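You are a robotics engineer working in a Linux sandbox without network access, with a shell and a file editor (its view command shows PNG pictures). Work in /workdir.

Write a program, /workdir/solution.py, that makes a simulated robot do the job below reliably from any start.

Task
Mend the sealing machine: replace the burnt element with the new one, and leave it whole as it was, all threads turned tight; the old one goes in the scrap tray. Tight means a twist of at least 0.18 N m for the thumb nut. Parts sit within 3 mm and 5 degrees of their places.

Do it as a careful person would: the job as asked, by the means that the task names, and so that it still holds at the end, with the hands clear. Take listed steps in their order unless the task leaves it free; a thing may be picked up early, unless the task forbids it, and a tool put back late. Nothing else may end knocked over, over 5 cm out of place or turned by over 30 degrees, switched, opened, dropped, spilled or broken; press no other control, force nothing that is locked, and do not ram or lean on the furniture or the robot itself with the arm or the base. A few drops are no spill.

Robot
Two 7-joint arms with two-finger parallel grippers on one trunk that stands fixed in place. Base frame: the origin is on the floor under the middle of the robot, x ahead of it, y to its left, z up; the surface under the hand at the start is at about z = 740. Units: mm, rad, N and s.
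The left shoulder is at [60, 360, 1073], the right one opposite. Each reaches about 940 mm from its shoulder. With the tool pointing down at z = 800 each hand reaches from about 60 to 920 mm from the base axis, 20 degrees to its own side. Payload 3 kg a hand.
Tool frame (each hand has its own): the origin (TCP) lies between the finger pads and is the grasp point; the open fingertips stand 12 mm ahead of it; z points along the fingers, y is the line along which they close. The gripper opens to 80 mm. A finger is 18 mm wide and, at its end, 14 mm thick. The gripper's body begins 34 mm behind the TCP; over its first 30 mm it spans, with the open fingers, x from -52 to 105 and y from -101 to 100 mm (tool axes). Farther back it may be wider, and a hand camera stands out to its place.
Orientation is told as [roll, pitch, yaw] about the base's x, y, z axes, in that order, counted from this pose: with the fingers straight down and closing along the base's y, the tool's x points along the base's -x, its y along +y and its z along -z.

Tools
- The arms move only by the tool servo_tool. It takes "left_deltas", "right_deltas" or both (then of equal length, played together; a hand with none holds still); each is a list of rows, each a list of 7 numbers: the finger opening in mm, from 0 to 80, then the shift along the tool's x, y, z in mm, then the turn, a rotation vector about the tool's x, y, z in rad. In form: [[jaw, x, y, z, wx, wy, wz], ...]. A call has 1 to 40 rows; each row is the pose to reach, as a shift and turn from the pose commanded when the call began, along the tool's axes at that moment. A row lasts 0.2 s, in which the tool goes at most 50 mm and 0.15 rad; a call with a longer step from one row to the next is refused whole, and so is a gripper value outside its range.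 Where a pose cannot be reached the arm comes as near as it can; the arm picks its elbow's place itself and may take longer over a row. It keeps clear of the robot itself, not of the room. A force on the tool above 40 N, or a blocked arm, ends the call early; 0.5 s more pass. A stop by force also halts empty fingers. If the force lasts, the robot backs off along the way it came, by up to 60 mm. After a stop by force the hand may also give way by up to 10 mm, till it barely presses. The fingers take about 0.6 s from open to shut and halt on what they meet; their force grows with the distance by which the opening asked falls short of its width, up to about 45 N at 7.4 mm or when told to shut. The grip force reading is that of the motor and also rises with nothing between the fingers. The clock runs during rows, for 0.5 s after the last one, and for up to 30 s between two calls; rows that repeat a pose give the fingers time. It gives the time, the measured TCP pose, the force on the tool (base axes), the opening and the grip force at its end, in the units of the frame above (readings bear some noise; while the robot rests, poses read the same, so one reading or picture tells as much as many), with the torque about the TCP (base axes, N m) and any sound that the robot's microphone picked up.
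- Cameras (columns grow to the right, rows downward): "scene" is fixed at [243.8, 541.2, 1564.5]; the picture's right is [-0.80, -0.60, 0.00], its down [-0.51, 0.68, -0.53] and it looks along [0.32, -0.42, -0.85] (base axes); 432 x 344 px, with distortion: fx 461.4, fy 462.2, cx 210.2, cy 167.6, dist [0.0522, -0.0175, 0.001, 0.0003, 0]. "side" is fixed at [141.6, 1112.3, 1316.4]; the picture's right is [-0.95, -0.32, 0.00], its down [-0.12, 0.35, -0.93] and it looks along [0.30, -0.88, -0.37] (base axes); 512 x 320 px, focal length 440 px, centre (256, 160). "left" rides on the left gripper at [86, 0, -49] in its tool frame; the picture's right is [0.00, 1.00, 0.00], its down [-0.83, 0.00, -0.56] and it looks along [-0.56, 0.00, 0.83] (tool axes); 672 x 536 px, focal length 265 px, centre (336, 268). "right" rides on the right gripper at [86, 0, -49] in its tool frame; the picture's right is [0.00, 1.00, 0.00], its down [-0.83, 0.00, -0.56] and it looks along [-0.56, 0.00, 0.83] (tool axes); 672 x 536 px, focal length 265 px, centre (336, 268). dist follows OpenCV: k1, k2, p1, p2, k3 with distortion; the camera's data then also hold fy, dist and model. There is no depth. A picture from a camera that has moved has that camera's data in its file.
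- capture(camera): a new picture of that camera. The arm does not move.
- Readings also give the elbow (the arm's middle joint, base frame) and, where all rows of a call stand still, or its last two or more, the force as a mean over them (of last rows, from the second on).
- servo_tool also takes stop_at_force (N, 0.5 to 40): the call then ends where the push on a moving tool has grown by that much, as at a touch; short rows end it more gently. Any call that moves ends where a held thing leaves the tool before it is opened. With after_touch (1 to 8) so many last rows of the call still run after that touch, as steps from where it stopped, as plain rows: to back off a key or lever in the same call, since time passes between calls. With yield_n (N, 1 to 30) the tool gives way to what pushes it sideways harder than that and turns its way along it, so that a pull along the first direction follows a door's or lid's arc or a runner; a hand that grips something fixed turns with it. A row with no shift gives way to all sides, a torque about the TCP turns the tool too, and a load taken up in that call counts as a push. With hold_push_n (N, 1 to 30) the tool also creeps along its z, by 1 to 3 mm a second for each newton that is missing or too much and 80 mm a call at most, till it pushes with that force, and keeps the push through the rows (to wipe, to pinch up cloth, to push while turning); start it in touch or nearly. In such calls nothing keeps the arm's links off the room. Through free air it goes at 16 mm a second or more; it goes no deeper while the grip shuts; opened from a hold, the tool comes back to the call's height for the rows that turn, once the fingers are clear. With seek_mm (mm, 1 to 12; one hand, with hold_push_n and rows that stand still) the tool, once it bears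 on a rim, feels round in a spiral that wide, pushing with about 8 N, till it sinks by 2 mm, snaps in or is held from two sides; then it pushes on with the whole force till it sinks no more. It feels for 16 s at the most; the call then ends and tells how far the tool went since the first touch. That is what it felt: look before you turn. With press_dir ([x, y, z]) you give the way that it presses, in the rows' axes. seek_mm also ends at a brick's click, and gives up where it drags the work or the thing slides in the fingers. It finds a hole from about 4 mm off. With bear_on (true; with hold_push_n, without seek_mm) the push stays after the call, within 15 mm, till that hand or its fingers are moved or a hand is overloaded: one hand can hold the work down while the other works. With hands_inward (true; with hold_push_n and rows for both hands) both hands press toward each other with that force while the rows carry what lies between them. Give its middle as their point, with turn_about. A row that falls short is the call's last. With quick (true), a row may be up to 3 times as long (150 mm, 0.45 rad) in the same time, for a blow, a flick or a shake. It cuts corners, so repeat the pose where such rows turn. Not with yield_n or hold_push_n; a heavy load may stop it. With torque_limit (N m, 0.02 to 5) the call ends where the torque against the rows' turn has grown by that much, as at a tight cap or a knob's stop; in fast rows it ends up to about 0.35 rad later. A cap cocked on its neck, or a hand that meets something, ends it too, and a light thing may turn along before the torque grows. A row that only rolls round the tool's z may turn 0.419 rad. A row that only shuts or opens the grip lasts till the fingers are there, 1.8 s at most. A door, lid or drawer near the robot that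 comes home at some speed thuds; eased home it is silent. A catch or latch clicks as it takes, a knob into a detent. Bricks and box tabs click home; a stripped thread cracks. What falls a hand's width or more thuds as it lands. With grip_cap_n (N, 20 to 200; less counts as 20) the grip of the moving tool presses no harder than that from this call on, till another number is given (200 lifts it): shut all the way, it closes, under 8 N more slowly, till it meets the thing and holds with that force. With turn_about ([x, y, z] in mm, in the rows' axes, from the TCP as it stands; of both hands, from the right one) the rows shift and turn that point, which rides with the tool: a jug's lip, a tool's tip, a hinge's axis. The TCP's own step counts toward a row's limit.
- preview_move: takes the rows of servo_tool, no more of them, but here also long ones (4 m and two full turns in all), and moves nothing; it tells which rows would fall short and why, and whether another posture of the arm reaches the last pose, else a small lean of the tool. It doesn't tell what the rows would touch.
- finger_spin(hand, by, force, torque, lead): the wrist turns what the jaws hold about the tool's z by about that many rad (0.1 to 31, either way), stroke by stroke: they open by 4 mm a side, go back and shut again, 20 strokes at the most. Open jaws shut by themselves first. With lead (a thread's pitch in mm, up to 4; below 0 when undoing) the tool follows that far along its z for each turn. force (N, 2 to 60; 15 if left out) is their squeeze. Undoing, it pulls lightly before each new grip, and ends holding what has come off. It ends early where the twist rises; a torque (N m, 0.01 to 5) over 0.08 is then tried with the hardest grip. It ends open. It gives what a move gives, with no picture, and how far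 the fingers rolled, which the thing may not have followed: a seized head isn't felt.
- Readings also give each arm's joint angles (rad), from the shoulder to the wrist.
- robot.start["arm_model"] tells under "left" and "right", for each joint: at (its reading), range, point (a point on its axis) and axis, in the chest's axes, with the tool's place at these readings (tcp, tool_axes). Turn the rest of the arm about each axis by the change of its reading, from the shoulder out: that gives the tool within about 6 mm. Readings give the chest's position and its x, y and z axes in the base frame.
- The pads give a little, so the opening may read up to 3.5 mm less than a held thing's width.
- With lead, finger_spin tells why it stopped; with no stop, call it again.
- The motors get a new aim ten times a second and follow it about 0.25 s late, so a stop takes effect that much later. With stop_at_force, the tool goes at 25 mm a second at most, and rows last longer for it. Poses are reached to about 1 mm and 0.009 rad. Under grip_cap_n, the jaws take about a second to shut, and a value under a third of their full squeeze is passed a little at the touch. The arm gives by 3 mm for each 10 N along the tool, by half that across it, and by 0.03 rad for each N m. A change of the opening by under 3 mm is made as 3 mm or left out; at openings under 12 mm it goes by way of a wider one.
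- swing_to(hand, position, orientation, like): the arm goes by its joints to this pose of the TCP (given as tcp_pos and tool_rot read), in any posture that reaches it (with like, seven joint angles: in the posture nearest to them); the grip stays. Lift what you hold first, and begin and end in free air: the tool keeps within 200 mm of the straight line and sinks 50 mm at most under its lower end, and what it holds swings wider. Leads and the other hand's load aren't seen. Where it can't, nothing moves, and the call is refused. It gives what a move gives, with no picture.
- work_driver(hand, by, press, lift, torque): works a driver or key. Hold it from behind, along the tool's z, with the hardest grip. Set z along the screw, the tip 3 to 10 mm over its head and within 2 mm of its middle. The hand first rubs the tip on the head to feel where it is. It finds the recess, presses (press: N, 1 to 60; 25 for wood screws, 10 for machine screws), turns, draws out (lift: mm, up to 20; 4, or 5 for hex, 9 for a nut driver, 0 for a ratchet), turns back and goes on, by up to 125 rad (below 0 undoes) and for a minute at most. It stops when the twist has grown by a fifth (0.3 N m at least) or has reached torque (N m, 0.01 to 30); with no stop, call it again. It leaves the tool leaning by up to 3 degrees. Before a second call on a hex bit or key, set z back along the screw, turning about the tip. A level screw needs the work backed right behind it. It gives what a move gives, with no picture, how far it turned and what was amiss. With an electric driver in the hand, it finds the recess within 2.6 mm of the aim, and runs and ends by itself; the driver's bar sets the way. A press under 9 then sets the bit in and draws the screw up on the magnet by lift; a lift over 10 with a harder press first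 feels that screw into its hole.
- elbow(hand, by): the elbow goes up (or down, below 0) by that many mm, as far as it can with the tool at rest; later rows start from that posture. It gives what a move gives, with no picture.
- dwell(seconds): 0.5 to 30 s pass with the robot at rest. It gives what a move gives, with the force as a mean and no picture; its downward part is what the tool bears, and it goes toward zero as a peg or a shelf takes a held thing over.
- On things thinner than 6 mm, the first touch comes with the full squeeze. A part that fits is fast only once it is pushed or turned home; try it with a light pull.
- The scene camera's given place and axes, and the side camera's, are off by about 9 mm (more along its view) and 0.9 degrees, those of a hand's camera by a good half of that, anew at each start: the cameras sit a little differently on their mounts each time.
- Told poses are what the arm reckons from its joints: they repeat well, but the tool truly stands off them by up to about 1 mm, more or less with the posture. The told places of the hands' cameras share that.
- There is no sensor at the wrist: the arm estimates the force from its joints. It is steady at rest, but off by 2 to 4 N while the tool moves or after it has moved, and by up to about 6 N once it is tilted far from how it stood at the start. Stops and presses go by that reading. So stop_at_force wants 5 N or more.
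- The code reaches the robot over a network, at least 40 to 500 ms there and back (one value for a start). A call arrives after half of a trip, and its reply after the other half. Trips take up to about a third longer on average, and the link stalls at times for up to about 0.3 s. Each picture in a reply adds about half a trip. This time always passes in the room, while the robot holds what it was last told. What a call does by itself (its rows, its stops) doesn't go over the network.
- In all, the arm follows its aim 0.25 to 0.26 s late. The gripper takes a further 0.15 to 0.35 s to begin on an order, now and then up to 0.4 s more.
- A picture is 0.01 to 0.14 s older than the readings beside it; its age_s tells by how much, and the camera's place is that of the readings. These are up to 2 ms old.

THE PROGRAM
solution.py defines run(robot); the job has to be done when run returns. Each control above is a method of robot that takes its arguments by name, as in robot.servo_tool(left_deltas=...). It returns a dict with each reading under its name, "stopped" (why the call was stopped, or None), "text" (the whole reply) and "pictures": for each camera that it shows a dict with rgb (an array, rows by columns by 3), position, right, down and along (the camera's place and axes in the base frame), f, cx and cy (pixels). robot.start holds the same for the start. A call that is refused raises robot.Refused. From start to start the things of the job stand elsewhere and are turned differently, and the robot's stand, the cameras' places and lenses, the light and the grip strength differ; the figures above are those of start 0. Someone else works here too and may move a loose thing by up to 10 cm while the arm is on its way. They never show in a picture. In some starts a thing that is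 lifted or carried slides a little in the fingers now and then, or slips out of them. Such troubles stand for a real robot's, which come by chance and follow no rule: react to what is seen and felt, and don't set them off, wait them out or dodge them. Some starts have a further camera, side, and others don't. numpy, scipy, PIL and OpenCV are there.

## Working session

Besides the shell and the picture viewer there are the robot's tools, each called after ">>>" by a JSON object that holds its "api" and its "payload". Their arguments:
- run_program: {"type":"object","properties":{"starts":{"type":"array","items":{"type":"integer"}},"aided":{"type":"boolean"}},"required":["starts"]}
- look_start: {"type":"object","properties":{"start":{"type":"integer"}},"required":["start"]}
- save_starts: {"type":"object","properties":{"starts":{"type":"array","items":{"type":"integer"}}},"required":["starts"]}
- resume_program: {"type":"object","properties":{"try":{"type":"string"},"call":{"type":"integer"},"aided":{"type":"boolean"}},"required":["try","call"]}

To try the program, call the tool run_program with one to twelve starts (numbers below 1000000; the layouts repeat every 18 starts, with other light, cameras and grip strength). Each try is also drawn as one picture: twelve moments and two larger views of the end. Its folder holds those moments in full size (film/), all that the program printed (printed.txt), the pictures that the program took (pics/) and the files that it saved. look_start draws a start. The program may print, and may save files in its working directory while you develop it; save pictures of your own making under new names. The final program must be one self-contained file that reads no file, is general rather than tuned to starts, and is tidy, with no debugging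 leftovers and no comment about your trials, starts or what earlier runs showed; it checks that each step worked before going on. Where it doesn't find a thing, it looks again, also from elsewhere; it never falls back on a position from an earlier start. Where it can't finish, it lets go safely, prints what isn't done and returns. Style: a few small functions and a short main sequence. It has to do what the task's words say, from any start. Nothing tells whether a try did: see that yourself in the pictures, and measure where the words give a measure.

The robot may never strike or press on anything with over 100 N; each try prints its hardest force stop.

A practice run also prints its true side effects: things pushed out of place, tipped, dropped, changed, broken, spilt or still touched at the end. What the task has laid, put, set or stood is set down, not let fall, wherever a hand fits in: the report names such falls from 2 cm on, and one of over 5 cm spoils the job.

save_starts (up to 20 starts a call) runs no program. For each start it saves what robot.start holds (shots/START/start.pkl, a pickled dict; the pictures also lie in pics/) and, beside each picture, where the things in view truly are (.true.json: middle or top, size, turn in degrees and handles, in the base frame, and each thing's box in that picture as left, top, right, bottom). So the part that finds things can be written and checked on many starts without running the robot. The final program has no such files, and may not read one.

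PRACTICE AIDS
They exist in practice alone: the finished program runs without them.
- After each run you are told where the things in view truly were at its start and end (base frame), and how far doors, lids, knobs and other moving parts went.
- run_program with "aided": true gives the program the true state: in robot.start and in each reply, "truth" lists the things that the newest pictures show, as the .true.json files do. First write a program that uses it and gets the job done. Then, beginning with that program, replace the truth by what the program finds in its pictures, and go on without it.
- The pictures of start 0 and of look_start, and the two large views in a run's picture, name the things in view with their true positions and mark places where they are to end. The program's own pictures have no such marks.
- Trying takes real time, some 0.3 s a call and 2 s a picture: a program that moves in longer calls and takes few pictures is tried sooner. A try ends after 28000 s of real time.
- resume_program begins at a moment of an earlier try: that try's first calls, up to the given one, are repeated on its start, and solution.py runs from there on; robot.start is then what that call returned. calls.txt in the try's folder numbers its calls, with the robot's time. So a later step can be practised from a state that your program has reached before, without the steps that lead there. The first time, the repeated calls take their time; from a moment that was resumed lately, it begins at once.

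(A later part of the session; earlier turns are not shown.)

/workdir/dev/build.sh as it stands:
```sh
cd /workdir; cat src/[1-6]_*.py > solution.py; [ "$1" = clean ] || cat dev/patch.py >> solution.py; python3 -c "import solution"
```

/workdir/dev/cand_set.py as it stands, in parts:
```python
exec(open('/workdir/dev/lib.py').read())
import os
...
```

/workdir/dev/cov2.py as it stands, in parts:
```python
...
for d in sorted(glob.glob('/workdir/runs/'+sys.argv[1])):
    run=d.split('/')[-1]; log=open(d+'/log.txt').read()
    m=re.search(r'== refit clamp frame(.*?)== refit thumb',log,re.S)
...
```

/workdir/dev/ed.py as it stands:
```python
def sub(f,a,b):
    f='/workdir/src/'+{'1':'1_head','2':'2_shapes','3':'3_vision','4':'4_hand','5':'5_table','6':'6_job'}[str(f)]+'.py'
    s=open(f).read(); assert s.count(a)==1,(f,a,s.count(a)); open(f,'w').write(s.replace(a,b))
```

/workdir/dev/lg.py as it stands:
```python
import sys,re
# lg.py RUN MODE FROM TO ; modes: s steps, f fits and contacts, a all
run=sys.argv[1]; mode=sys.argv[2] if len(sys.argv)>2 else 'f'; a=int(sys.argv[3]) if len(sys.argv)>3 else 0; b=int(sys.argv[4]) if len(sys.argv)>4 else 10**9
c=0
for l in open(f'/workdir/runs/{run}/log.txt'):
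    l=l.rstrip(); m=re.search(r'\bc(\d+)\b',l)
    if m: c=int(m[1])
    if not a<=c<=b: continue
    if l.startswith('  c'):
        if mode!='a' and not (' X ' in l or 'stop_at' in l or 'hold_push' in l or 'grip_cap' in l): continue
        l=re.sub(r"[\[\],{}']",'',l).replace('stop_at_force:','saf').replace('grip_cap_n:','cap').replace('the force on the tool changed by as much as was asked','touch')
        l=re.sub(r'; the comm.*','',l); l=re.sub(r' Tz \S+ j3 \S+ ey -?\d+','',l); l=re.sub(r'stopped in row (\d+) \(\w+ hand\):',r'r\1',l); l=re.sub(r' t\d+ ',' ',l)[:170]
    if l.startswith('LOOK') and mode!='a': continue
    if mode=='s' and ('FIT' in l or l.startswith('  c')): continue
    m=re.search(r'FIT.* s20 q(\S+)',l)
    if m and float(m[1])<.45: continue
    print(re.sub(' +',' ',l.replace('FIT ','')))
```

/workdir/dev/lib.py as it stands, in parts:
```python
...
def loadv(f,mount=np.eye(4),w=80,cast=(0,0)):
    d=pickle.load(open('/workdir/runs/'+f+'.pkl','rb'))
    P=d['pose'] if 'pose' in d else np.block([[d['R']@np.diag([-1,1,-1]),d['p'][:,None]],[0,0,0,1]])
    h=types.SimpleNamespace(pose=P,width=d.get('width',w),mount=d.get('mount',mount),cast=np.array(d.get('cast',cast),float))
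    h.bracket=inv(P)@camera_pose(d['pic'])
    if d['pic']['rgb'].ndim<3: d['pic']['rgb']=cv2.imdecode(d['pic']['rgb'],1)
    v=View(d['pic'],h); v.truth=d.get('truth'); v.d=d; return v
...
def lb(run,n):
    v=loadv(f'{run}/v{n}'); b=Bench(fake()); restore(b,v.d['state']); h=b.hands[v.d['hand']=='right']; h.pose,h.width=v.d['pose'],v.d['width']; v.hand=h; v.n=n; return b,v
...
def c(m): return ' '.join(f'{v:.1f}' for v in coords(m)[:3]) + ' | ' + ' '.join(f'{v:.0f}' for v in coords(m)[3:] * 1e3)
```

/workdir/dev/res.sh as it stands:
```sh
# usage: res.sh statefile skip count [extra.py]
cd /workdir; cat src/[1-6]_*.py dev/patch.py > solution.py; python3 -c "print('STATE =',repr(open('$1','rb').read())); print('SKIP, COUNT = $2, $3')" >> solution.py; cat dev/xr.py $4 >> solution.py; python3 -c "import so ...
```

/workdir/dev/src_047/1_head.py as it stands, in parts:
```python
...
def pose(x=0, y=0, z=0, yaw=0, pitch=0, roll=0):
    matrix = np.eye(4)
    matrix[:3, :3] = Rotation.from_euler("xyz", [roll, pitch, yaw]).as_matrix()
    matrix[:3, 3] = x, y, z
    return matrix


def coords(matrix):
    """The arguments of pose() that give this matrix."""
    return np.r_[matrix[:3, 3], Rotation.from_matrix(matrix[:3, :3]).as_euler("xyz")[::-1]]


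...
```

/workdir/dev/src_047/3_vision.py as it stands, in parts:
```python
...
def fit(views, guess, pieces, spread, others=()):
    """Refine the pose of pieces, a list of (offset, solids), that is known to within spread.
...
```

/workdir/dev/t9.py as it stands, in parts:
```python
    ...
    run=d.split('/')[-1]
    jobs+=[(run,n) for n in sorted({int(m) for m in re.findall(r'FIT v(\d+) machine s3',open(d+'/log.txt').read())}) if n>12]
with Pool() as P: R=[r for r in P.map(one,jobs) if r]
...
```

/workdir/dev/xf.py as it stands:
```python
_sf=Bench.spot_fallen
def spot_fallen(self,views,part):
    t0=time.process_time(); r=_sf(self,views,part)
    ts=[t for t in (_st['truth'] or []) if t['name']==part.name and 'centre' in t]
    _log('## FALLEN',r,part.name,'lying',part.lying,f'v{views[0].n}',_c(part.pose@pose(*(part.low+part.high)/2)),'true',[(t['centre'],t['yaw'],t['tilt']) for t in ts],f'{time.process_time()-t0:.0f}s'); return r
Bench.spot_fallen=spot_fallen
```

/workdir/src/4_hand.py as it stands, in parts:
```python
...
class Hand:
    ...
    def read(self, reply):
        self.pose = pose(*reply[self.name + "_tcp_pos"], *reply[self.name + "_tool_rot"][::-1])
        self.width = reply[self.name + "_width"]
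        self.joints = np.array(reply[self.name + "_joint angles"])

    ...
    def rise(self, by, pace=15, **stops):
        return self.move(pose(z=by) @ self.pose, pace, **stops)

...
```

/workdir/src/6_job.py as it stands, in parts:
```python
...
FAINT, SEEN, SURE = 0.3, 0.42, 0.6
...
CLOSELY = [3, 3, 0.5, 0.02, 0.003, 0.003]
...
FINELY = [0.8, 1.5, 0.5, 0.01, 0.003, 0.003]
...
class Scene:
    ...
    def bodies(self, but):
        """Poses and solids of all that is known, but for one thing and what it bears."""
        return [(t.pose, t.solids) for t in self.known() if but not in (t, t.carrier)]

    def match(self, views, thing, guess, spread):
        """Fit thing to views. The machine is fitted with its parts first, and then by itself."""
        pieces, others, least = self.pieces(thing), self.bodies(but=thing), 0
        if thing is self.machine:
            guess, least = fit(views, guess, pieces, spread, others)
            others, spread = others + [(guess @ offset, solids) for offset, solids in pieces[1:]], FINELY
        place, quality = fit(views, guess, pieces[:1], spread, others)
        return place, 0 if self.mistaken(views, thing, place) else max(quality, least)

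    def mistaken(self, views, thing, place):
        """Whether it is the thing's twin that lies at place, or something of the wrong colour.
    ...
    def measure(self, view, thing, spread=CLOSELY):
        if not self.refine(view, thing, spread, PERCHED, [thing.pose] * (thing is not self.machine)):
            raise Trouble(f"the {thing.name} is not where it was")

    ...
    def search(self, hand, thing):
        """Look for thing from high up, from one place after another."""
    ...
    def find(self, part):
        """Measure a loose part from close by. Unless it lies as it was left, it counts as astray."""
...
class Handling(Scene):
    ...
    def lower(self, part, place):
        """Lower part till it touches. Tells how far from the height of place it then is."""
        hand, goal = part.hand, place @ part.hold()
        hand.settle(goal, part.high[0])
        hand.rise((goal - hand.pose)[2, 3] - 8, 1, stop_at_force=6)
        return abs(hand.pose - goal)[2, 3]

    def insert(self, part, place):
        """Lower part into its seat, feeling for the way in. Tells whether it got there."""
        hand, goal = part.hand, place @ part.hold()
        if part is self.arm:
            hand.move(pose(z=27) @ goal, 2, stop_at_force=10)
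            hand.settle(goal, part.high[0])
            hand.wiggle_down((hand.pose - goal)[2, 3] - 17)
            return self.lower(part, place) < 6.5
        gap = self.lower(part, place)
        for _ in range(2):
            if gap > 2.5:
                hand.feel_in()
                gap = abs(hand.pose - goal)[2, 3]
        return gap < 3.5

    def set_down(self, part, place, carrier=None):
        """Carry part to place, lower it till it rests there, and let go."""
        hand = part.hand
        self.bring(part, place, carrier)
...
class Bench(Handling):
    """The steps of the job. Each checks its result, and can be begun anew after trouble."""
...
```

View /workdir/v.png

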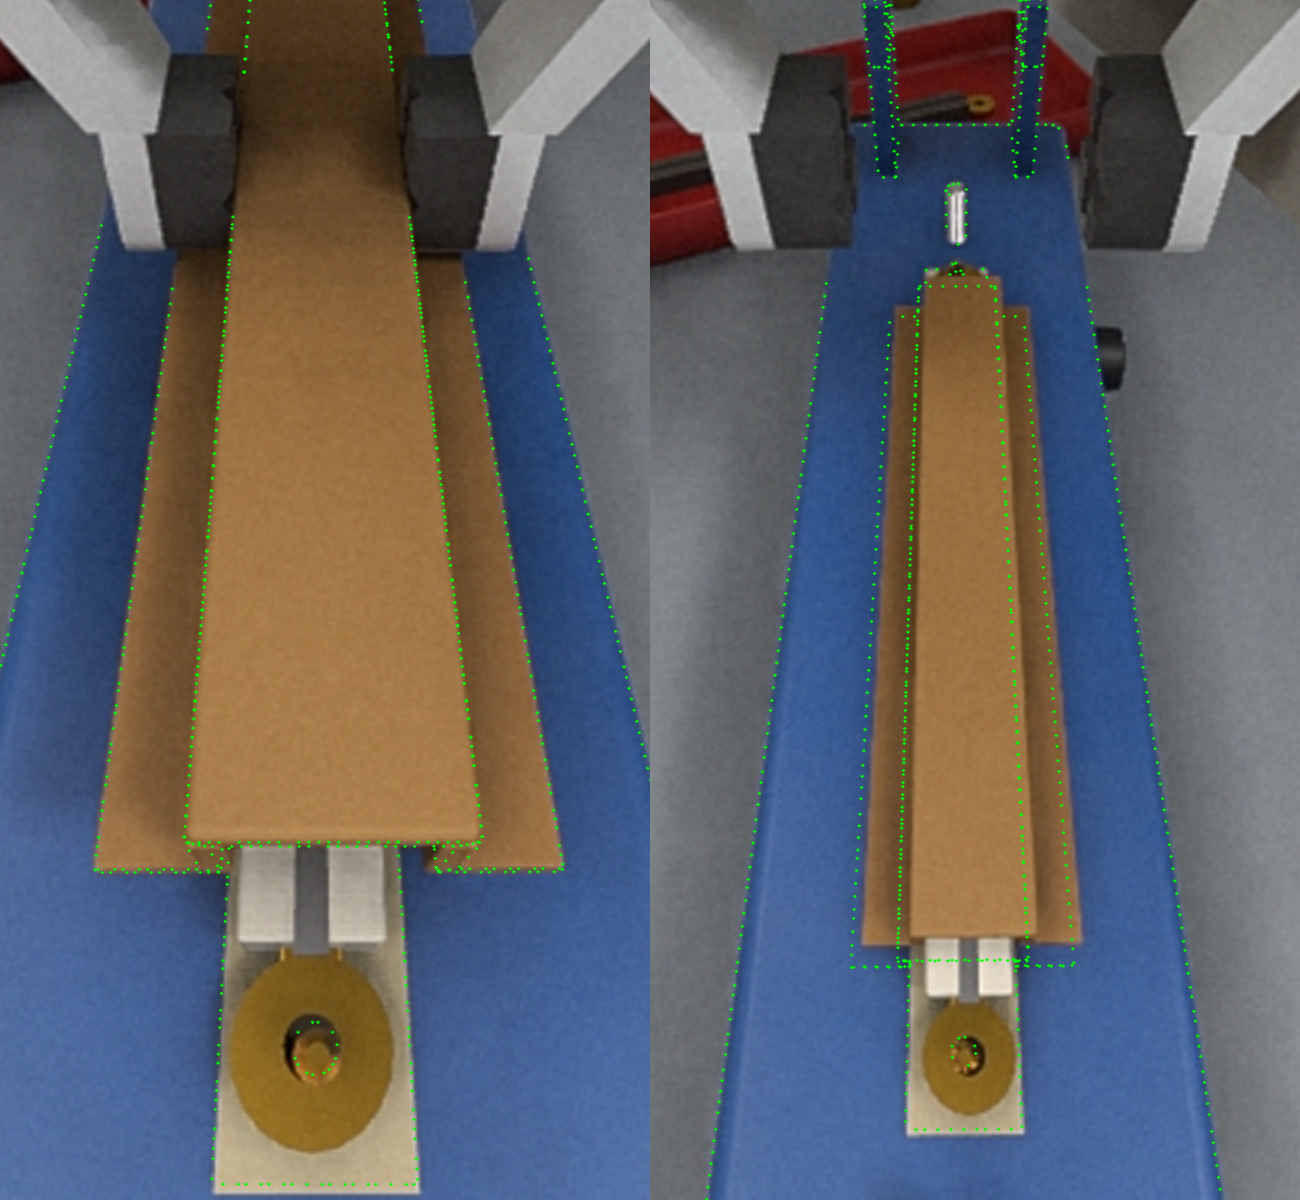

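```bash
cd /workdir; cat > dev/fo.py <<'E'
# final offsets of cover and frame, from the last look at the machine before the arm goes on
exec(open('/workdir/dev/lib.py').read())
import re,os
for d in sorted(sum([glob.glob('/workdir/runs/'+g) for g in sys.argv[1:]],[])):
    run=d.split('/')[-1]; L=open(d+'/log.txt').read()
    i=L.find('== refit press arm'); ns=re.findall(r'FIT v(\d+) machine',L[i:])
    b,v=lb(run,int(ns[0])); b.measure(v,b.machine); out=[]
    for p in (b.cover,b.frame):
        pl,q=b.match([v],p,p.pose,CLOSELY); o=coords(inv(b.machine.pose@p.home)@pl); out.append('%s q%.2f x%5.1f y%5.1f z%4.1f yaw%4.0f'%(p.name[-5:],q,*o[:3],o[3]*1e3))
    seeks=[]
    for m in re.finditer(r'== refit (new element|tape cover|clamp frame|thumb nut)(.*?)-> refit',L,re.S):
        seeks+= [m[1][-5:]+':'+s for s in re.findall(r'first touch: (\S+ \S+)',m[2])]
    print(run[4:],' | '.join(out),seeks)
E
python3 dev/fo.py '046*' '051*' '059*'
```

```text
start51 cover q0.55 x -0.7 y  0.6 z 0.1 yaw  14 | frame q0.75 x  0.2 y  0.9 z 0.1 yaw  -0 []
start54 cover q0.47 x -0.3 y  0.6 z 0.1 yaw -12 | frame q0.78 x  0.5 y  0.9 z 0.0 yaw  -1 []
start55 cover q0.56 x -0.0 y  0.6 z 0.0 yaw  14 | frame q0.82 x  0.4 y  1.0 z 0.0 yaw  -1 []
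start56 cover q0.52 x -0.1 y  0.8 z 0.1 yaw  10 | frame q0.66 x  0.3 y  1.1 z 0.0 yaw  -0 ['ement:[-0.3, -0.5,', 'b nut:[0.2, 1.5,']
start57 cover q0.62 x  0.4 y  1.4 z 0.1 yaw  -3 | frame q0.69 x  1.2 y  1.0 z 0.0 yaw  -1 []
start58 cover q0.56 x -1.2 y  1.4 z 0.0 yaw  -2 | frame q0.75 x -0.1 y  0.9 z 0.0 yaw  -0 ['ement:[-1.3, 1.4,']
start59 cover q0.58 x -1.2 y  0.1 z-0.0 yaw  -1 | frame q0.70 x -0.8 y  1.0 z 0.1 yaw  -2 []
start60 cover q0.64 x  0.8 y  1.7 z-0.0 yaw  -2 | frame q0.75 x -0.0 y  1.0 z-0.0 yaw  -1 ['cover:[-2.7, -0.8,']
start61 cover q0.48 x -0.3 y  0.8 z 0.0 yaw -10 | frame q0.75 x -0.4 y  1.0 z 0.0 yaw  -1 ['cover:[-3.0, -1.7,']
start62 cover q0.65 x -0.8 y  1.7 z 0.0 yaw   0 | frame q0.82 x -0.6 y  1.0 z 0.0 yaw  -1 []
start118 cover q0.59 x -0.3 y  0.9 z 0.0 yaw -17 | frame q0.72 x -1.9 y  0.9 z-0.0 yaw  -0 ['frame:[0.1, -0.9,', 'frame:[-1.7, 1.1,', 'b nut:[-1.1, -0.7,']
start119 cover q0.62 x -1.3 y  1.3 z 0.1 yaw  -4 | frame q0.67 x -0.4 y  1.0 z 0.1 yaw  -2 []
start120 cover q0.48 x -1.1 y  1.5 z 0.0 yaw  -2 | frame q0.62 x -0.4 y  1.0 z 0.2 yaw  -2 ['b nut:[0.5, 1.1,']
start121 cover q0.66 x  0.2 y  0.5 z 0.0 yaw  15 | frame q0.69 x -0.7 y  0.9 z-0.1 yaw  -0 []
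start122 cover q0.74 x -0.4 y  1.3 z 0.1 yaw  -3 | frame q0.71 x -0.2 y  0.9 z 0.1 yaw  -0 []
start123 cover q0.53 x  0.1 y  1.7 z 0.0 yaw  -1 | frame q0.78 x  0.9 y  1.0 z 0.0 yaw  -1 ['cover:[3.7, -0.5,', 'frame:[0.7, 1.3,']
start124 cover q0.62 x -1.3 y  1.6 z 0.1 yaw  -1 | frame q0.82 x -0.5 y  1.0 z-0.0 yaw  -1 []
start125 cover q0.62 x -0.5 y  1.6 z 0.1 yaw  -5 | frame q0.69 x  0.2 y  1.1 z 0.2 yaw  -2 []
start126 cover q0.54 x -0.4 y  0.8 z 0.0 yaw  12 | frame q0.74 x -0.4 y  0.9 z 0.0 yaw  -1 []
start127 cover q0.52 x -0.5 y -0.5 z 0.0 yaw   0 | frame q0.74 x -0.8 y  0.9 z 0.0 yaw  -1 ['b nut:[-0.7, -0.7,']
start128 cover q0.60 x -0.7 y  0.7 z 0.1 yaw  15 | frame q0.73 x -1.2 y  1.1 z 0.0 yaw  -1 ['b nut:[0.0, 0.1,']
start129 cover q0.63 x -0.3 y  2.0 z 0.1 yaw  -4 | frame q0.71 x -0.1 y  1.1 z 0.1 yaw  -2 []
start130 cover q0.57 x -1.2 y  0.8 z 0.1 yaw  15 | frame q0.77 x -0.2 y  1.0 z 0.0 yaw  -1 ['ement:[-1.0, -0.7,']
start131 cover q0.67 x  1.0 y  1.8 z-0.0 yaw  -1 | frame q0.76 x -0.9 y  1.0 z 0.1 yaw  -2 ['ement:[-0.6, 1.6,', 'ement:[0.7, -1.0,', 'cover:[1.2, -0.7,', 'frame:[0.7, 0.0,']
start132 cover q0.60 x -0.9 y  1.9 z 0.1 yaw  -3 | frame q0.74 x -0.1 y  1.1 z 0.1 yaw  -2 ['ement:[-0.9, 1.0,', 'ement:[1.3, -0.3,', 'cover:[0.0, -0.2,']
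start133 cover q0.50 x -1.1 y  0.7 z 0.1 yaw -12 | frame q0.77 x  0.0 y  1.0 z-0.1 yaw  -1 ['cover:[-2.8, -2.3,', 'frame:[-0.8, -0.3,']
start134 cover q0.55 x -0.6 y  0.1 z-0.0 yaw  -3 | frame q0.68 x -0.6 y  1.0 z 0.1 yaw  -1 ['ement:[-0.6, 1.5,']
start135 cover q0.63 x -0.4 y -0.0 z 0.1 yaw  -2 | frame q0.72 x -1.6 y  0.7 z 0.0 yaw   2 []
start136 cover q0.56 x -1.4 y  1.7 z 0.1 yaw  -3 | frame q0.71 x -0.6 y  1.1 z 0.2 yaw  -2 []
start137 cover q0.58 x  0.0 y  0.7 z 0.0 yaw -15 | frame q0.74 x -0.1 y  1.0 z-0.0 yaw  -1 ['ement:[0.7, 1.5,', 'ement:[-1.7, 0.2,']
start138 cover q0.53 x  0.3 y  0.6 z 0.0 yaw   8 | frame q0.68 x -0.5 y  1.0 z 0.2 yaw  -2 ['cover:[0.1, -0.8,', 'frame:[0.8, 0.5,', 'cover:[-2.3, 0.3,']
start139 cover q0.59 x -0.6 y  0.3 z 0.0 yaw  10 | frame q0.65 x -1.5 y  1.0 z 0.0 yaw  -0 ['frame:[-0.3, 1.0,']
start140 cover q0.65 x -0.4 y  1.2 z 0.0 yaw  -3 | frame q0.66 x -0.6 y  0.8 z 0.1 yaw   1 ['b nut:[0.1, -1.7,']
start141 cover q0.45 x -0.1 y  1.6 z 0.0 yaw  -2 | frame q0.81 x -0.2 y  1.0 z 0.2 yaw  -0 ['frame:[-0.3, -0.7,']
```

```bash
cd /workdir; python3 - <<'E'
import re,glob
for d in sorted(glob.glob('runs/046*')+glob.glob('runs/051*')+glob.glob('runs/059*')):
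    L=open(d+'/log.txt').read().split('\n'); cur=''
    for i,l in enumerate(L):
        if l.startswith('== set_down'): cur=l[12:24]
        if 'seek_mm' in l:
            p=L[i-1]; z=lambda s: float(re.search(r'\[\S+ \S+ (\S+)\]',s)[1]); F=re.search(r'F (\[.*?\])',p)[1]
            print(d[9:],cur,'prev z',z(p),F,re.search(r'row \d+',p)[0] if 'row' in p else 'seek','-> z',z(l),l[l.find('touch:'):][:90])
E
```

```text
start56 new element  prev z 812.0 [1.5, -0.1, -0.7] row 18 -> z 810.9 touch: [-0.3, -0.5, -1.1] stopped in row 2 (left hand): it sank and bears again, or is hel
start56 thumb nut c6 prev z 830.2 [0.3, 0.3, -0.3] row 11 -> z 822.7 touch: [0.2, 1.5, -7.5] stopped in row 2 (right hand): it sank and bears again, or is held
start58 new element  prev z 812.1 [-1.6, 0.4, 1.1] row 16 -> z 810.3 touch: [-1.3, 1.4, -1.9]
start60 tape cover c prev z 823.2 [-0.3, 0.1, 1.2] row 7 -> z 814.7 touch: [-2.7, -0.8, -8.9] stopped in row 2 (left hand): it sank and bears again, or is hel
start61 tape cover c prev z 823.1 [0.8, 0.9, -0.6] row 9 -> z 814.0 touch: [-3.0, -1.7, -9.2] stopped in row 2 (left hand): it sank and bears again, or is hel
start118 clamp frame  prev z 828.3 [0.2, -0.9, 0.3] row 12 -> z 817.6 touch: [0.1, -0.9, -10.8] stopped in row 2 (left hand): it sank and bears again, or is hel
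start118 clamp frame  prev z 817.6 [-2.0, 0.6, -2.1] row 2 -> z 817.1 touch: [-1.7, 1.1, -0.3]
start118 thumb nut c4 prev z 829.9 [-0.7, -1.5, 1.5] row 9 -> z 823.3 touch: [-1.1, -0.7, -6.8] stopped in row 2 (right hand): it sank and bears again, or is he
start120 thumb nut c4 prev z 832.6 [0.8, 2.7, -0.1] row 8 -> z 825.2 touch: [0.5, 1.1, -7.4] stopped in row 2 (right hand): it sank and bears again, or is held
start123 tape cover c prev z 822.9 [-1.2, -3.7, -0.6] row 8 -> z 812.5 touch: [3.7, -0.5, -1.5] stopped in row 2 (left hand): it sank and bears again, or is held
start123 clamp frame  prev z 825.7 [-1.4, -1.7, 1.3] row 13 -> z 814.6 touch: [0.7, 1.3, -11.0] stopped in row 2 (left hand): it sank and bears again, or is held
start127 thumb nut c4 prev z 830.1 [-2.8, 0.3, -3.5] row 7 -> z 823.2 touch: [-0.7, -0.7, -6.8] stopped in row 2 (right hand): it sank and bears again, or is he
start128 thumb nut c4 prev z 829.7 [-0.1, 0.7, -1.1] row 9 -> z 823.4 touch: [0.0, 0.1, -0.1] stopped in row 2 (right hand): it sank and bears again, or is held
start130 new element  prev z 814.3 [-2.4, 4.5, 2.5] row 18 -> z 813.6 touch: [-1.0, -0.7, -0.8] stopped in row 2 (left hand): it sank and bears again, or is hel
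start131 new element  prev z 812.6 [-0.4, -0.4, 1.6] row 16 -> z 812.1 touch: [-0.6, 1.6, -0.3] stopped in row 2 (left hand): it sank and bears again, or is held
start131 new element  prev z 812.1 [-0.6, -0.5, 0.6] row 2 -> z 811.0 touch: [0.7, -1.0, -0.9] stopped in row 2 (left hand): it sank and bears again, or is held
start131 tape cover c prev z 823.4 [-0.5, 0.1, 1.7] row 8 -> z 814.5 touch: [1.2, -0.7, -9.0] stopped in row 2 (left hand): it sank and bears again, or is held
start131 clamp frame  prev z 825.4 [-0.2, -0.7, 0.0] row 14 -> z 814.3 touch: [0.7, 0.0, -10.9] stopped in row 2 (left hand): it sank and bears again, or is held
start132 new element  prev z 812.6 [-0.4, 0.9, 3.3] row 16 -> z 812.0 touch: [-0.9, 1.0, -0.2] stopped in row 2 (left hand): it sank and bears again, or is held
start132 new element  prev z 812.0 [0.9, 1.2, 0.3] row 2 -> z 811.5 touch: [1.3, -0.3, -0.6] stopped in row 2 (left hand): it sank and bears again, or is held
start132 tape cover c prev z 822.9 [-0.9, 1.2, 2.1] row 9 -> z 813.8 touch: [0.0, -0.2, -9.0] stopped in row 2 (left hand): it sank and bears again, or is held
start133 tape cover c prev z 822.7 [1.4, 0.2, -0.1] row 7 -> z 812.9 touch: [-2.8, -2.3, -0.8] stopped in row 2 (left hand): it sank and bears again, or is hel
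start133 clamp frame  prev z 824.8 [2.0, -1.2, -1.2] row 14 -> z 813.5 touch: [-0.8, -0.3, -11.1] stopped in row 2 (left hand): it sank and bears again, or is he
start134 new element  prev z 812.5 [1.5, -0.5, 5.0] row 16 -> z 810.4 touch: [-0.6, 1.5, -1.9]
start137 new element  prev z 813.1 [2.4, 1.7, 0.6] row 17 -> z 813.1 touch: [0.7, 1.5, -0.2]
start137 new element  prev z 813.1 [-3.6, -5.0, 7.0] seek -> z 813.1 touch: [-1.7, 0.2, 0.3]
start138 tape cover c prev z 823.4 [-2.1, 0.3, 0.8] row 9 -> z 812.4 touch: [0.1, -0.8, -1.5]
start138 clamp frame  prev z 825.1 [0.5, 2.4, 0.1] row 13 -> z 814.1 touch: [0.8, 0.5, -11.0] stopped in row 2 (left hand): it sank and bears again, or is held
start138 tape cover c prev z 823.0 [-1.8, 1.1, 1.3] row 9 -> z 812.7 touch: [-2.3, 0.3, -1.2] stopped in row 2 (left hand): it sank and bears again, or is held
start139 clamp frame  prev z 826.1 [1.6, -0.8, -0.7] row 14 -> z 814.9 touch: [-0.3, 1.0, -0.3] stopped in row 2 (left hand): it sank and bears again, or is held
start140 thumb nut c4 prev z 832.0 [-0.7, -1.1, -0.5] row 8 -> z 824.5 touch: [0.1, -1.7, -7.4] stopped in row 2 (right hand): it sank and bears again, or is hel
start141 clamp frame  prev z 827.1 [2.1, 1.4, 1.6] row 11 -> z 816.2 touch: [-0.3, -0.7, -11.1] stopped in row 2 (left hand): it sank and bears again, or is he
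```

```bash
cd /workdir; cp -r src dev/src_059; python3 - <<'E'
exec(open('dev/ed.py').read())
sub(6,'''                gap = abs(hand.pose - goal)[2, 3]
        return gap < 3.5
''','''                gap = abs(hand.pose - goal)[2, 3]
                if part is self.cover:  # No pin centres it lengthwise.
                    hand.rise(3)
                    gap = self.lower(part, place)
        return gap < 3.5
''')
sub(6,'''        """Fit thing to views. The machine is fitted with its parts first, and then by itself."""
        pieces, others, least = self.pieces(thing), self.bodies(but=thing), 0
        if thing is self.machine:
            guess, least = fit(views, guess, pieces, spread, others)
            others, spread = others + [(guess @ offset, solids) for offset, solids in pieces[1:]], FINELY
        place, quality = fit(views, guess, pieces[:1], spread, others)
        return place, 0 if self.mistaken(views, thing, place) else max(quality, least)
''','''        """Fit thing to views. Returns its pose, and how well that fits."""
        if thing is self.machine:
            return self.match_machine(views, guess, spread)
        place, quality = fit(views, guess, self.pieces(thing)[:1], spread, self.bodies(but=thing))
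        return place, 0 if self.mistaken(views, thing, place) else quality

    def match_machine(self, views, guess, spread):
        """Fit the machine with its parts, and then by itself, as a part may be out of place."""
        pieces, others = self.pieces(self.machine), self.bodies(but=self.machine)
        rough, least = fit(views, guess, pieces, spread, others)
        others += [(rough @ offset, solids) for offset, solids in pieces[1:]]
        place, quality = fit(views, rough, pieces[:1], FINELY, others)
        if quality < SURE:
            rival, merit = fit(views, guess, pieces[:1], FINELY, others)
            if merit > quality + 0.2:
                place, quality = rival, merit
        return place, max(quality, least)
''')
E
cat > dev/mm.py <<'E'
exec(open('/workdir/dev/lib.py').read())
import re
for d in sorted(sum([glob.glob('/workdir/runs/'+g) for g in sys.argv[1:]],[])):
    run=d.split('/')[-1]; L=open(d+'/log.txt').read()
    ns=sorted({int(n) for n,q in re.findall(r'FIT v(\d+) machine s1 q(\S+)',L) if float(q)<.6 and int(n)>12})
    for n in ns:
        b,v=lb(run,n); g=b.machine.pose; pieces,others=b.pieces(b.machine),b.bodies(but=b.machine)
        rough,least=fit([v],g,pieces,CLOSELY,others); others+=[(rough@o,s) for o,s in pieces[1:]]
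        p,q=fit([v],rough,pieces[:1],FINELY,others); r,m=fit([v],g,pieces[:1],FINELY,others)
        print(run,n,v.d['hand'],'least %.2f q %.2f m %.2f'%(least,q,m),c(inv(g)@p),' || ',c(inv(g)@r),'<<<' if m>q+.2 else '')
E
python3 dev/mm.py '046*' '051*' '059*' > /tmp/mm.txt; wc -l /tmp/mm.txt; grep '<<<' /tmp/mm.txt; echo; sort -k7 -n /tmp/mm.txt | head -30
```

```text
100 /tmp/mm.txt
046_start56 63 left least 0.59 q 0.34 m 0.70 0.9 0.0 0.1 | 0 -1 -1  ||  0.3 0.0 0.0 | 0 -1 -0 <<<
046_start56 71 left least 0.70 q 0.30 m 0.84 1.3 0.1 0.2 | -1 -1 1  ||  0.1 0.1 0.1 | -1 -0 -0 <<<
051_start123 71 left least 0.49 q 0.22 m 0.81 -2.6 0.6 0.3 | 0 0 1  ||  -0.5 0.6 0.3 | 0 -0 0 <<<
051_start123 79 left least 0.54 q 0.36 m 0.81 0.5 0.2 0.5 | -1 0 0  ||  0.0 0.2 0.5 | -1 0 -0 <<<
059_start131 72 left least 0.53 q 0.42 m 0.84 1.4 0.6 0.3 | 1 -0 -1  ||  -0.5 0.6 0.2 | 1 0 -0 <<<
059_start137 71 left least 0.47 q 0.40 m 0.75 0.3 -0.1 0.2 | -1 0 0  ||  -0.4 -0.1 0.1 | -1 -0 0 <<<

051_start123 71 left least 0.49 q 0.22 m 0.81 -2.6 0.6 0.3 | 0 0 1  ||  -0.5 0.6 0.3 | 0 -0 0 <<<
046_start56 71 left least 0.70 q 0.30 m 0.84 1.3 0.1 0.2 | -1 -1 1  ||  0.1 0.1 0.1 | -1 -0 -0 <<<
051_start121 13 right least 0.18 q 0.30 m 0.19 2.3 -1.2 0.1 | -13 -0 0  ||  -0.1 -1.0 -0.0 | -9 0 -0 
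046_start56 63 left least 0.59 q 0.34 m 0.70 0.9 0.0 0.1 | 0 -1 -1  ||  0.3 0.0 0.0 | 0 -1 -0 <<<
051_start123 79 left least 0.54 q 0.36 m 0.81 0.5 0.2 0.5 | -1 0 0  ||  0.0 0.2 0.5 | -1 0 -0 <<<
059_start137 71 left least 0.47 q 0.40 m 0.75 0.3 -0.1 0.2 | -1 0 0  ||  -0.4 -0.1 0.1 | -1 -0 0 <<<
059_start131 72 left least 0.53 q 0.42 m 0.84 1.4 0.6 0.3 | 1 -0 -1  ||  -0.5 0.6 0.2 | 1 0 -0 <<<
046_start55 111 right least 0.49 q 0.48 m 0.47 0.5 0.0 -0.1 | -4 2 -2  ||  0.4 -0.1 -0.2 | -3 2 -1 
051_start123 63 left least 0.56 q 0.48 m 0.55 0.8 -0.1 0.3 | 0 -1 0  ||  -0.1 -0.1 0.2 | -0 -0 0 
059_start140 21 right least 0.57 q 0.48 m 0.43 -0.4 0.0 -0.1 | -1 -3 0  ||  -0.4 0.0 -0.0 | -0 -2 0 
046_start62 95 right least 0.51 q 0.50 m 0.48 0.8 0.1 0.8 | -4 -1 1  ||  0.6 0.0 0.5 | -3 -1 1 
051_start120 21 right least 0.58 q 0.50 m 0.47 0.0 0.0 0.1 | 1 2 -1  ||  -0.0 0.0 -0.0 | 1 1 -0 
051_start120 89 right least 0.49 q 0.50 m 0.49 -0.4 -1.0 -0.1 | 1 2 -0  ||  -0.3 -1.0 -0.1 | 1 1 -0 
051_start124 101 left least 0.54 q 0.50 m 0.64 0.3 0.1 0.2 | 0 1 -1  ||  -0.2 0.1 0.2 | 0 1 -0 
059_start140 89 right least 0.53 q 0.50 m 0.49 -0.1 -0.2 -0.1 | -2 -3 -0  ||  -0.2 -0.3 0.0 | -2 -1 0 
059_start140 96 right least 0.53 q 0.50 m 0.49 -0.1 -0.0 -0.0 | -1 -2 0  ||  -0.2 -0.0 -0.0 | -1 -2 -0 
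059_start141 89 right least 0.49 q 0.50 m 0.52 -0.5 1.0 0.1 | 1 2 0  ||  -0.4 1.0 -0.1 | 1 1 -0 
051_start120 105 right least 0.52 q 0.51 m 0.51 -0.5 -0.7 0.1 | 2 1 -1  ||  -0.5 -0.8 0.0 | 2 1 -1 
059_start140 95 right least 0.53 q 0.51 m 0.49 0.1 -0.2 -0.0 | 0 -1 1  ||  0.1 -0.1 -0.1 | 0 -1 -0 
046_start56 123 right least 0.55 q 0.52 m 0.51 0.2 -0.1 0.3 | -6 1 -1  ||  0.2 -0.2 0.2 | -5 0 -0 
046_start56 124 right least 0.53 q 0.52 m 0.52 -0.0 -0.2 0.3 | 2 0 -1  ||  -0.0 -0.2 0.2 | 2 0 -0 
046_start56 21 right least 0.57 q 0.52 m 0.52 -0.2 -0.5 0.4 | 1 0 -1  ||  -0.2 -0.5 0.2 | 1 -0 -1 
046_start62 21 right least 0.61 q 0.52 m 0.50 -0.3 -0.4 0.5 | 1 -1 0  ||  -0.2 -0.4 0.3 | 1 -1 0 
051_start123 95 left least 0.57 q 0.52 m 0.58 0.9 -0.0 0.1 | 1 1 -1  ||  0.3 -0.1 0.1 | 1 0 -0 
059_start141 105 right least 0.52 q 0.52 m 0.54 -0.7 0.9 0.2 | 3 2 -0  ||  -0.6 0.8 0.0 | 3 1 -0 
059_start141 96 right least 0.48 q 0.52 m 0.51 -0.3 -0.0 0.3 | 0 2 -0  ||  -0.1 -0.0 0.1 | 1 1 0 
046_start55 21 right least 0.63 q 0.53 m 0.54 -0.2 -0.0 0.2 | -0 1 -1  ||  -0.2 -0.0 0.0 | -0 -0 -1 
046_start56 117 right least 0.57 q 0.53 m 0.52 -1.2 0.1 0.5 | 5 0 0  ||  -1.1 0.1 0.3 | 5 -1 0 
046_start56 133 right least 0.54 q 0.53 m 0.56 -1.7 -0.1 0.2 | 7 -0 -0  ||  -1.6 -0.1 0.1 | 7 -0 0 
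046_start62 96 right least 0.55 q 0.53 m 0.53 0.1 0.1 0.6 | 0 -1 1  ||  0.1 0.1 0.3 | 0 -1 0 
```

```bash
cd /workdir; grep "start133 " /tmp/mm.txt; cat > dev/xt.py <<'E'

_lower = Bench.lower; _n = [0]
def lower(self, part, place):
    _n[0] += 1
    return _lower(self, part, place @ pose(1.5, 2.6) if _n[0] == 1 else place)
Bench.lower = lower
E
sh dev/res.sh runs/059_start133/s281.pkl 7 2 dev/xt.py
```

```text
059_start133 71 left least 0.41 q 0.80 m 0.77 -0.6 -0.1 0.3 | 1 -1 -0  ||  -0.6 -0.1 0.2 | 1 -1 -0 
```

>>> {"api": "resume_program", "payload": {"try": "059_start133", "call": 281}}

```text
start 133: the program ran to its end; ended at 1002 s after 83 calls; force stops 0; side effects: none; picture: runs/060_start133/film.png
truly, at the start (base frame, mm): sealing machine middle [548.0, 14.0, 795.0], turned -115.0 degrees; new element middle [541.0, 327.0, 760.0], turned -4.0 degrees; tape cover middle [562.0, 30.0, 804.0], turned -115.0 degrees; clamp frame middle [562.0, 30.0, 805.0], turned -115.0 degrees; press arm middle [557.0, 18.0, 834.0], turned -115.0 degrees; thumb nut middle [612.0, 136.0, 809.0], turned -115.0 degrees; thumb nut middle [513.0, -76.0, 809.0], turned -115.0 degrees; burnt element middle [562.0, 30.0, 802.0], turned -115.0 degrees; scrap tray top [512.0, -224.0, 744.0], turned 89.0 degrees; spares rest middle [541.0, 327.0, 748.0], turned -94.0 degrees; scrap tray middle [512.0, -224.0, 752.0], turned -91.0 degrees; leaflet middle [806.0, 80.0, 873.0], turned -88.0 degrees
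truly, at the end (base frame, mm): sealing machine middle [548.0, 14.0, 795.0], turned -115.0 degrees; new element middle [562.0, 30.0, 802.0], turned -115.0 degrees; tape cover middle [562.0, 29.0, 804.0], turned -115.0 degrees; clamp frame middle [562.0, 31.0, 805.0], turned -115.0 degrees; press arm middle [688.0, -360.0, 763.0], turned -155.0 degrees; thumb nut middle [459.0, 243.0, 746.0], turned 101.0 degrees; thumb nut middle [418.0, -355.0, 746.0], turned 14.0 degrees; burnt element middle [523.0, -226.0, 748.0], turned 179.0 degrees; scrap tray top [512.0, -224.0, 744.0], turned 89.0 degrees; spares rest middle [541.0, 327.0, 748.0], turned -94.0 degrees; scrap tray middle [512.0, -224.0, 752.0], turned -91.0 degrees
```

```bash
cd /workdir; python3 dev/lg.py 060_start133 a 25 50 | cut -c1-160
```

```text
 c25 l n16 saf 10 561.0 28.1 833.4 -2.012 0.002 0.001 w 20.5 F 0.0 0.9 0.0
LOOK v8 c26 left 561.0 28.1 833.4 | -2012 2 1
 v8 tape cover s2 q0.69 at 560.9 28.3 818.4 | -2014 2 2 d 0.2 -0.0 0.0 | -1 2 -0
 c27 l n4 saf 10 561.3 27.9 827.4 -2.01 0.002 0.001 w 20.5 F 0.3 0.3 1.5
 c28 l n3 563.6 26.0 827.0 -2.012 0.002 0.001 w 20.5 F 0.3 -0.1 -0.3
 c29 l n25 saf 6 563.7 25.9 822.5 -2.007 -0.004 -0.003 w 20.5 F -0.6 1.3 0.8 X r9 touch
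 c30 l n2 hold_push_n: 8 seek_mm: 3 561.0 28.8 813.4 -2.009 -0.007 0.004 w 20.5 F 1.0 0.4 -0.2 X the left tool went since the first touch: -2.8 3.0 -9.3 r2 it s
 c31 l n3 561.3 28.9 816.2 -2.009 -0.007 0.004 w 20.5 F 0.8 -0.1 -0.8
 c32 l n3 561.7 28.0 816.1 -2.009 -0.007 0.004 w 20.5 F 1.6 -0.2 -1.2
 c33 l n14 saf 6 562.1 27.7 813.3 -2.009 -0.007 0.004 w 20.5 F 1.0 1.1 -0.4 X r7 touch
 c34 l n2 cap 20 562.2 27.7 813.3 -2.009 -0.007 0.004 w 30.4 F 1.1 1.1 -0.5
 c35 l n5 561.3 28.3 843.4 -2.009 -0.007 0.004 w 30.4 F 1.8 -0.2 -1.5
 -> set_down machine 0.0 0.0 0.0 | 0 0 0
 c36 l n6 561.7 28.7 899.4 -2.009 -0.007 0.004 w 30.4 F 1.3 0.2 -1.2
 c37 l n3 561.0 28.0 900.5 -2.009 -0.002 -0.003 w 30.4 F 0.8 -0.4 -0.4
LOOK v9 c38 left 561.0 28.0 900.5 | -2009 -2 -3
 v9 machine s3 q0.52 at 561.6 27.6 798.2 | -2008 -0 -1 d 0.7 0.4 0.2 | 4 -0 -1
 v9 machine s1 q0.68 at 561.5 28.2 798.4 | -2012 -1 -1 d -0.5 -0.4 0.2 | -3 -0 0
 v9 machine s3 q0.49 at 561.9 27.4 798.2 | -2014 -1 -0 d 0.6 0.7 0.2 | -2 -1 -0
 v9 machine s1 q0.53 at 561.4 28.0 798.4 | -2012 -1 -0 d -0.3 -0.7 0.2 | 2 -0 -0
 v9 machine s1 q0.82 at 561.6 28.5 798.2 | -2011 -0 -0 d -0.3 -0.0 0.2 | 0 -0 -0
 v9 tape cover s3 q0.84 at 561.9 27.4 798.1 | -2013 -0 -0 d 0.9 0.8 0.1 | -2 -0 -0
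 -> refit machine 0.0 0.0 0.0 | 0 0 0
== refit clamp frame c38 t888 cpu5
 c39 l n9 465.2 300.4 899.8 -2.011 -0.002 0.0 w 30.4 F 0.5 0.9 -0.6
 c40 l swing 386.1 339.8 1110.4 j3 0.024 ey 363
 c41 l n2 cap 200 386.4 339.7 1110.3 0.0 -0.001 0.0 w 80.2 F 1.1 0.2 -2.0
LOOK v10 c42 left 386.4 339.7 1110.3 | 0 -1 0
 c43 l swing 463.9 300.4 899.6 j3 -0.068 ey 354
 c44 l n8 573.9 53.5 901.3 -2.009 -0.002 0.0 w 80.2 F 1.0 0.3 -1.2
LOOK v11 c45 left 573.9 53.5 901.3 | -2009 -2 0
 v11 machine s3 q0.70 at 561.7 28.4 798.2 | -2010 -1 -1 d 0.1 0.1 0.2 | 1 -1 -1
 v11 machine s1 q0.90 at 561.5 28.5 798.4 | -2012 -2 -0 d -0.0 -0.2 0.1 | -2 -1 0
 v11 machine s3 q0.70 at 561.7 28.4 798.2 | -2010 -1 -1 d 0.0 0.2 0.2 | 1 -1 -1
 v11 machine s1 q0.89 at 561.5 28.5 798.4 | -2012 -2 -0 d -0.0 -0.2 0.1 | -1 -1 0
== take clamp frame c45 t905 cpu7
 c46 l n8 463.4 300.7 899.5 -2.009 -0.002 0.002 w 80.2 F -0.9 0.3 -0.6
 c47 l n6 464.7 299.8 900.1 -1.536 -0.002 0.0 w 80.2 F 0.7 -0.7 -1.2
 c48 l n8 433.5 567.3 900.6 -1.531 0.0 -0.003 w 80.2 F -0.5 -0.1 -1.9
 c49 l swing 433.6 566.9 900.5 j3 -0.112 ey 395
LOOK v12 c50 left 433.6 566.9 900.5 | -1531 0 -3
 v12 clamp frame s3 q0.69 at 434.8 539.5 740.0 | -1531 -1 -0 d -0.2 -0.1 -0.0 | 1 -0 -0
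 v12 clamp frame s3 q0.69 at 434.8 539.5 740.0 | -1531 -2 -0 d -0.0 -0.0 0.0 | -0 -0 -0
```

```bash
cd /workdir; sh dev/build.sh; cat dev/xf.py >> solution.py; python3 -c "import solution"
```

```text
(no output)
```

```bash
cd /workdir; ls; cat dev/build.sh; wc -l src/* solution.py; ls runs | tail -5
```

```text
dev
m_scene.png
pics
runs
shots
solution.py
src
start0
v.png
v1.png
v2.png
cd /workdir; cat src/[1-6]_*.py > solution.py; [ "$1" = clean ] || cat dev/patch.py >> solution.py; python3 -c "import solution" 
    60 src/1_head.py
   246 src/2_shapes.py
   207 src/3_vision.py
   159 src/4_hand.py
   140 src/5_table.py
   614 src/6_job.py
  1496 solution.py
  2922 total
059_start138
059_start139
059_start140
059_start141
060_start133
```

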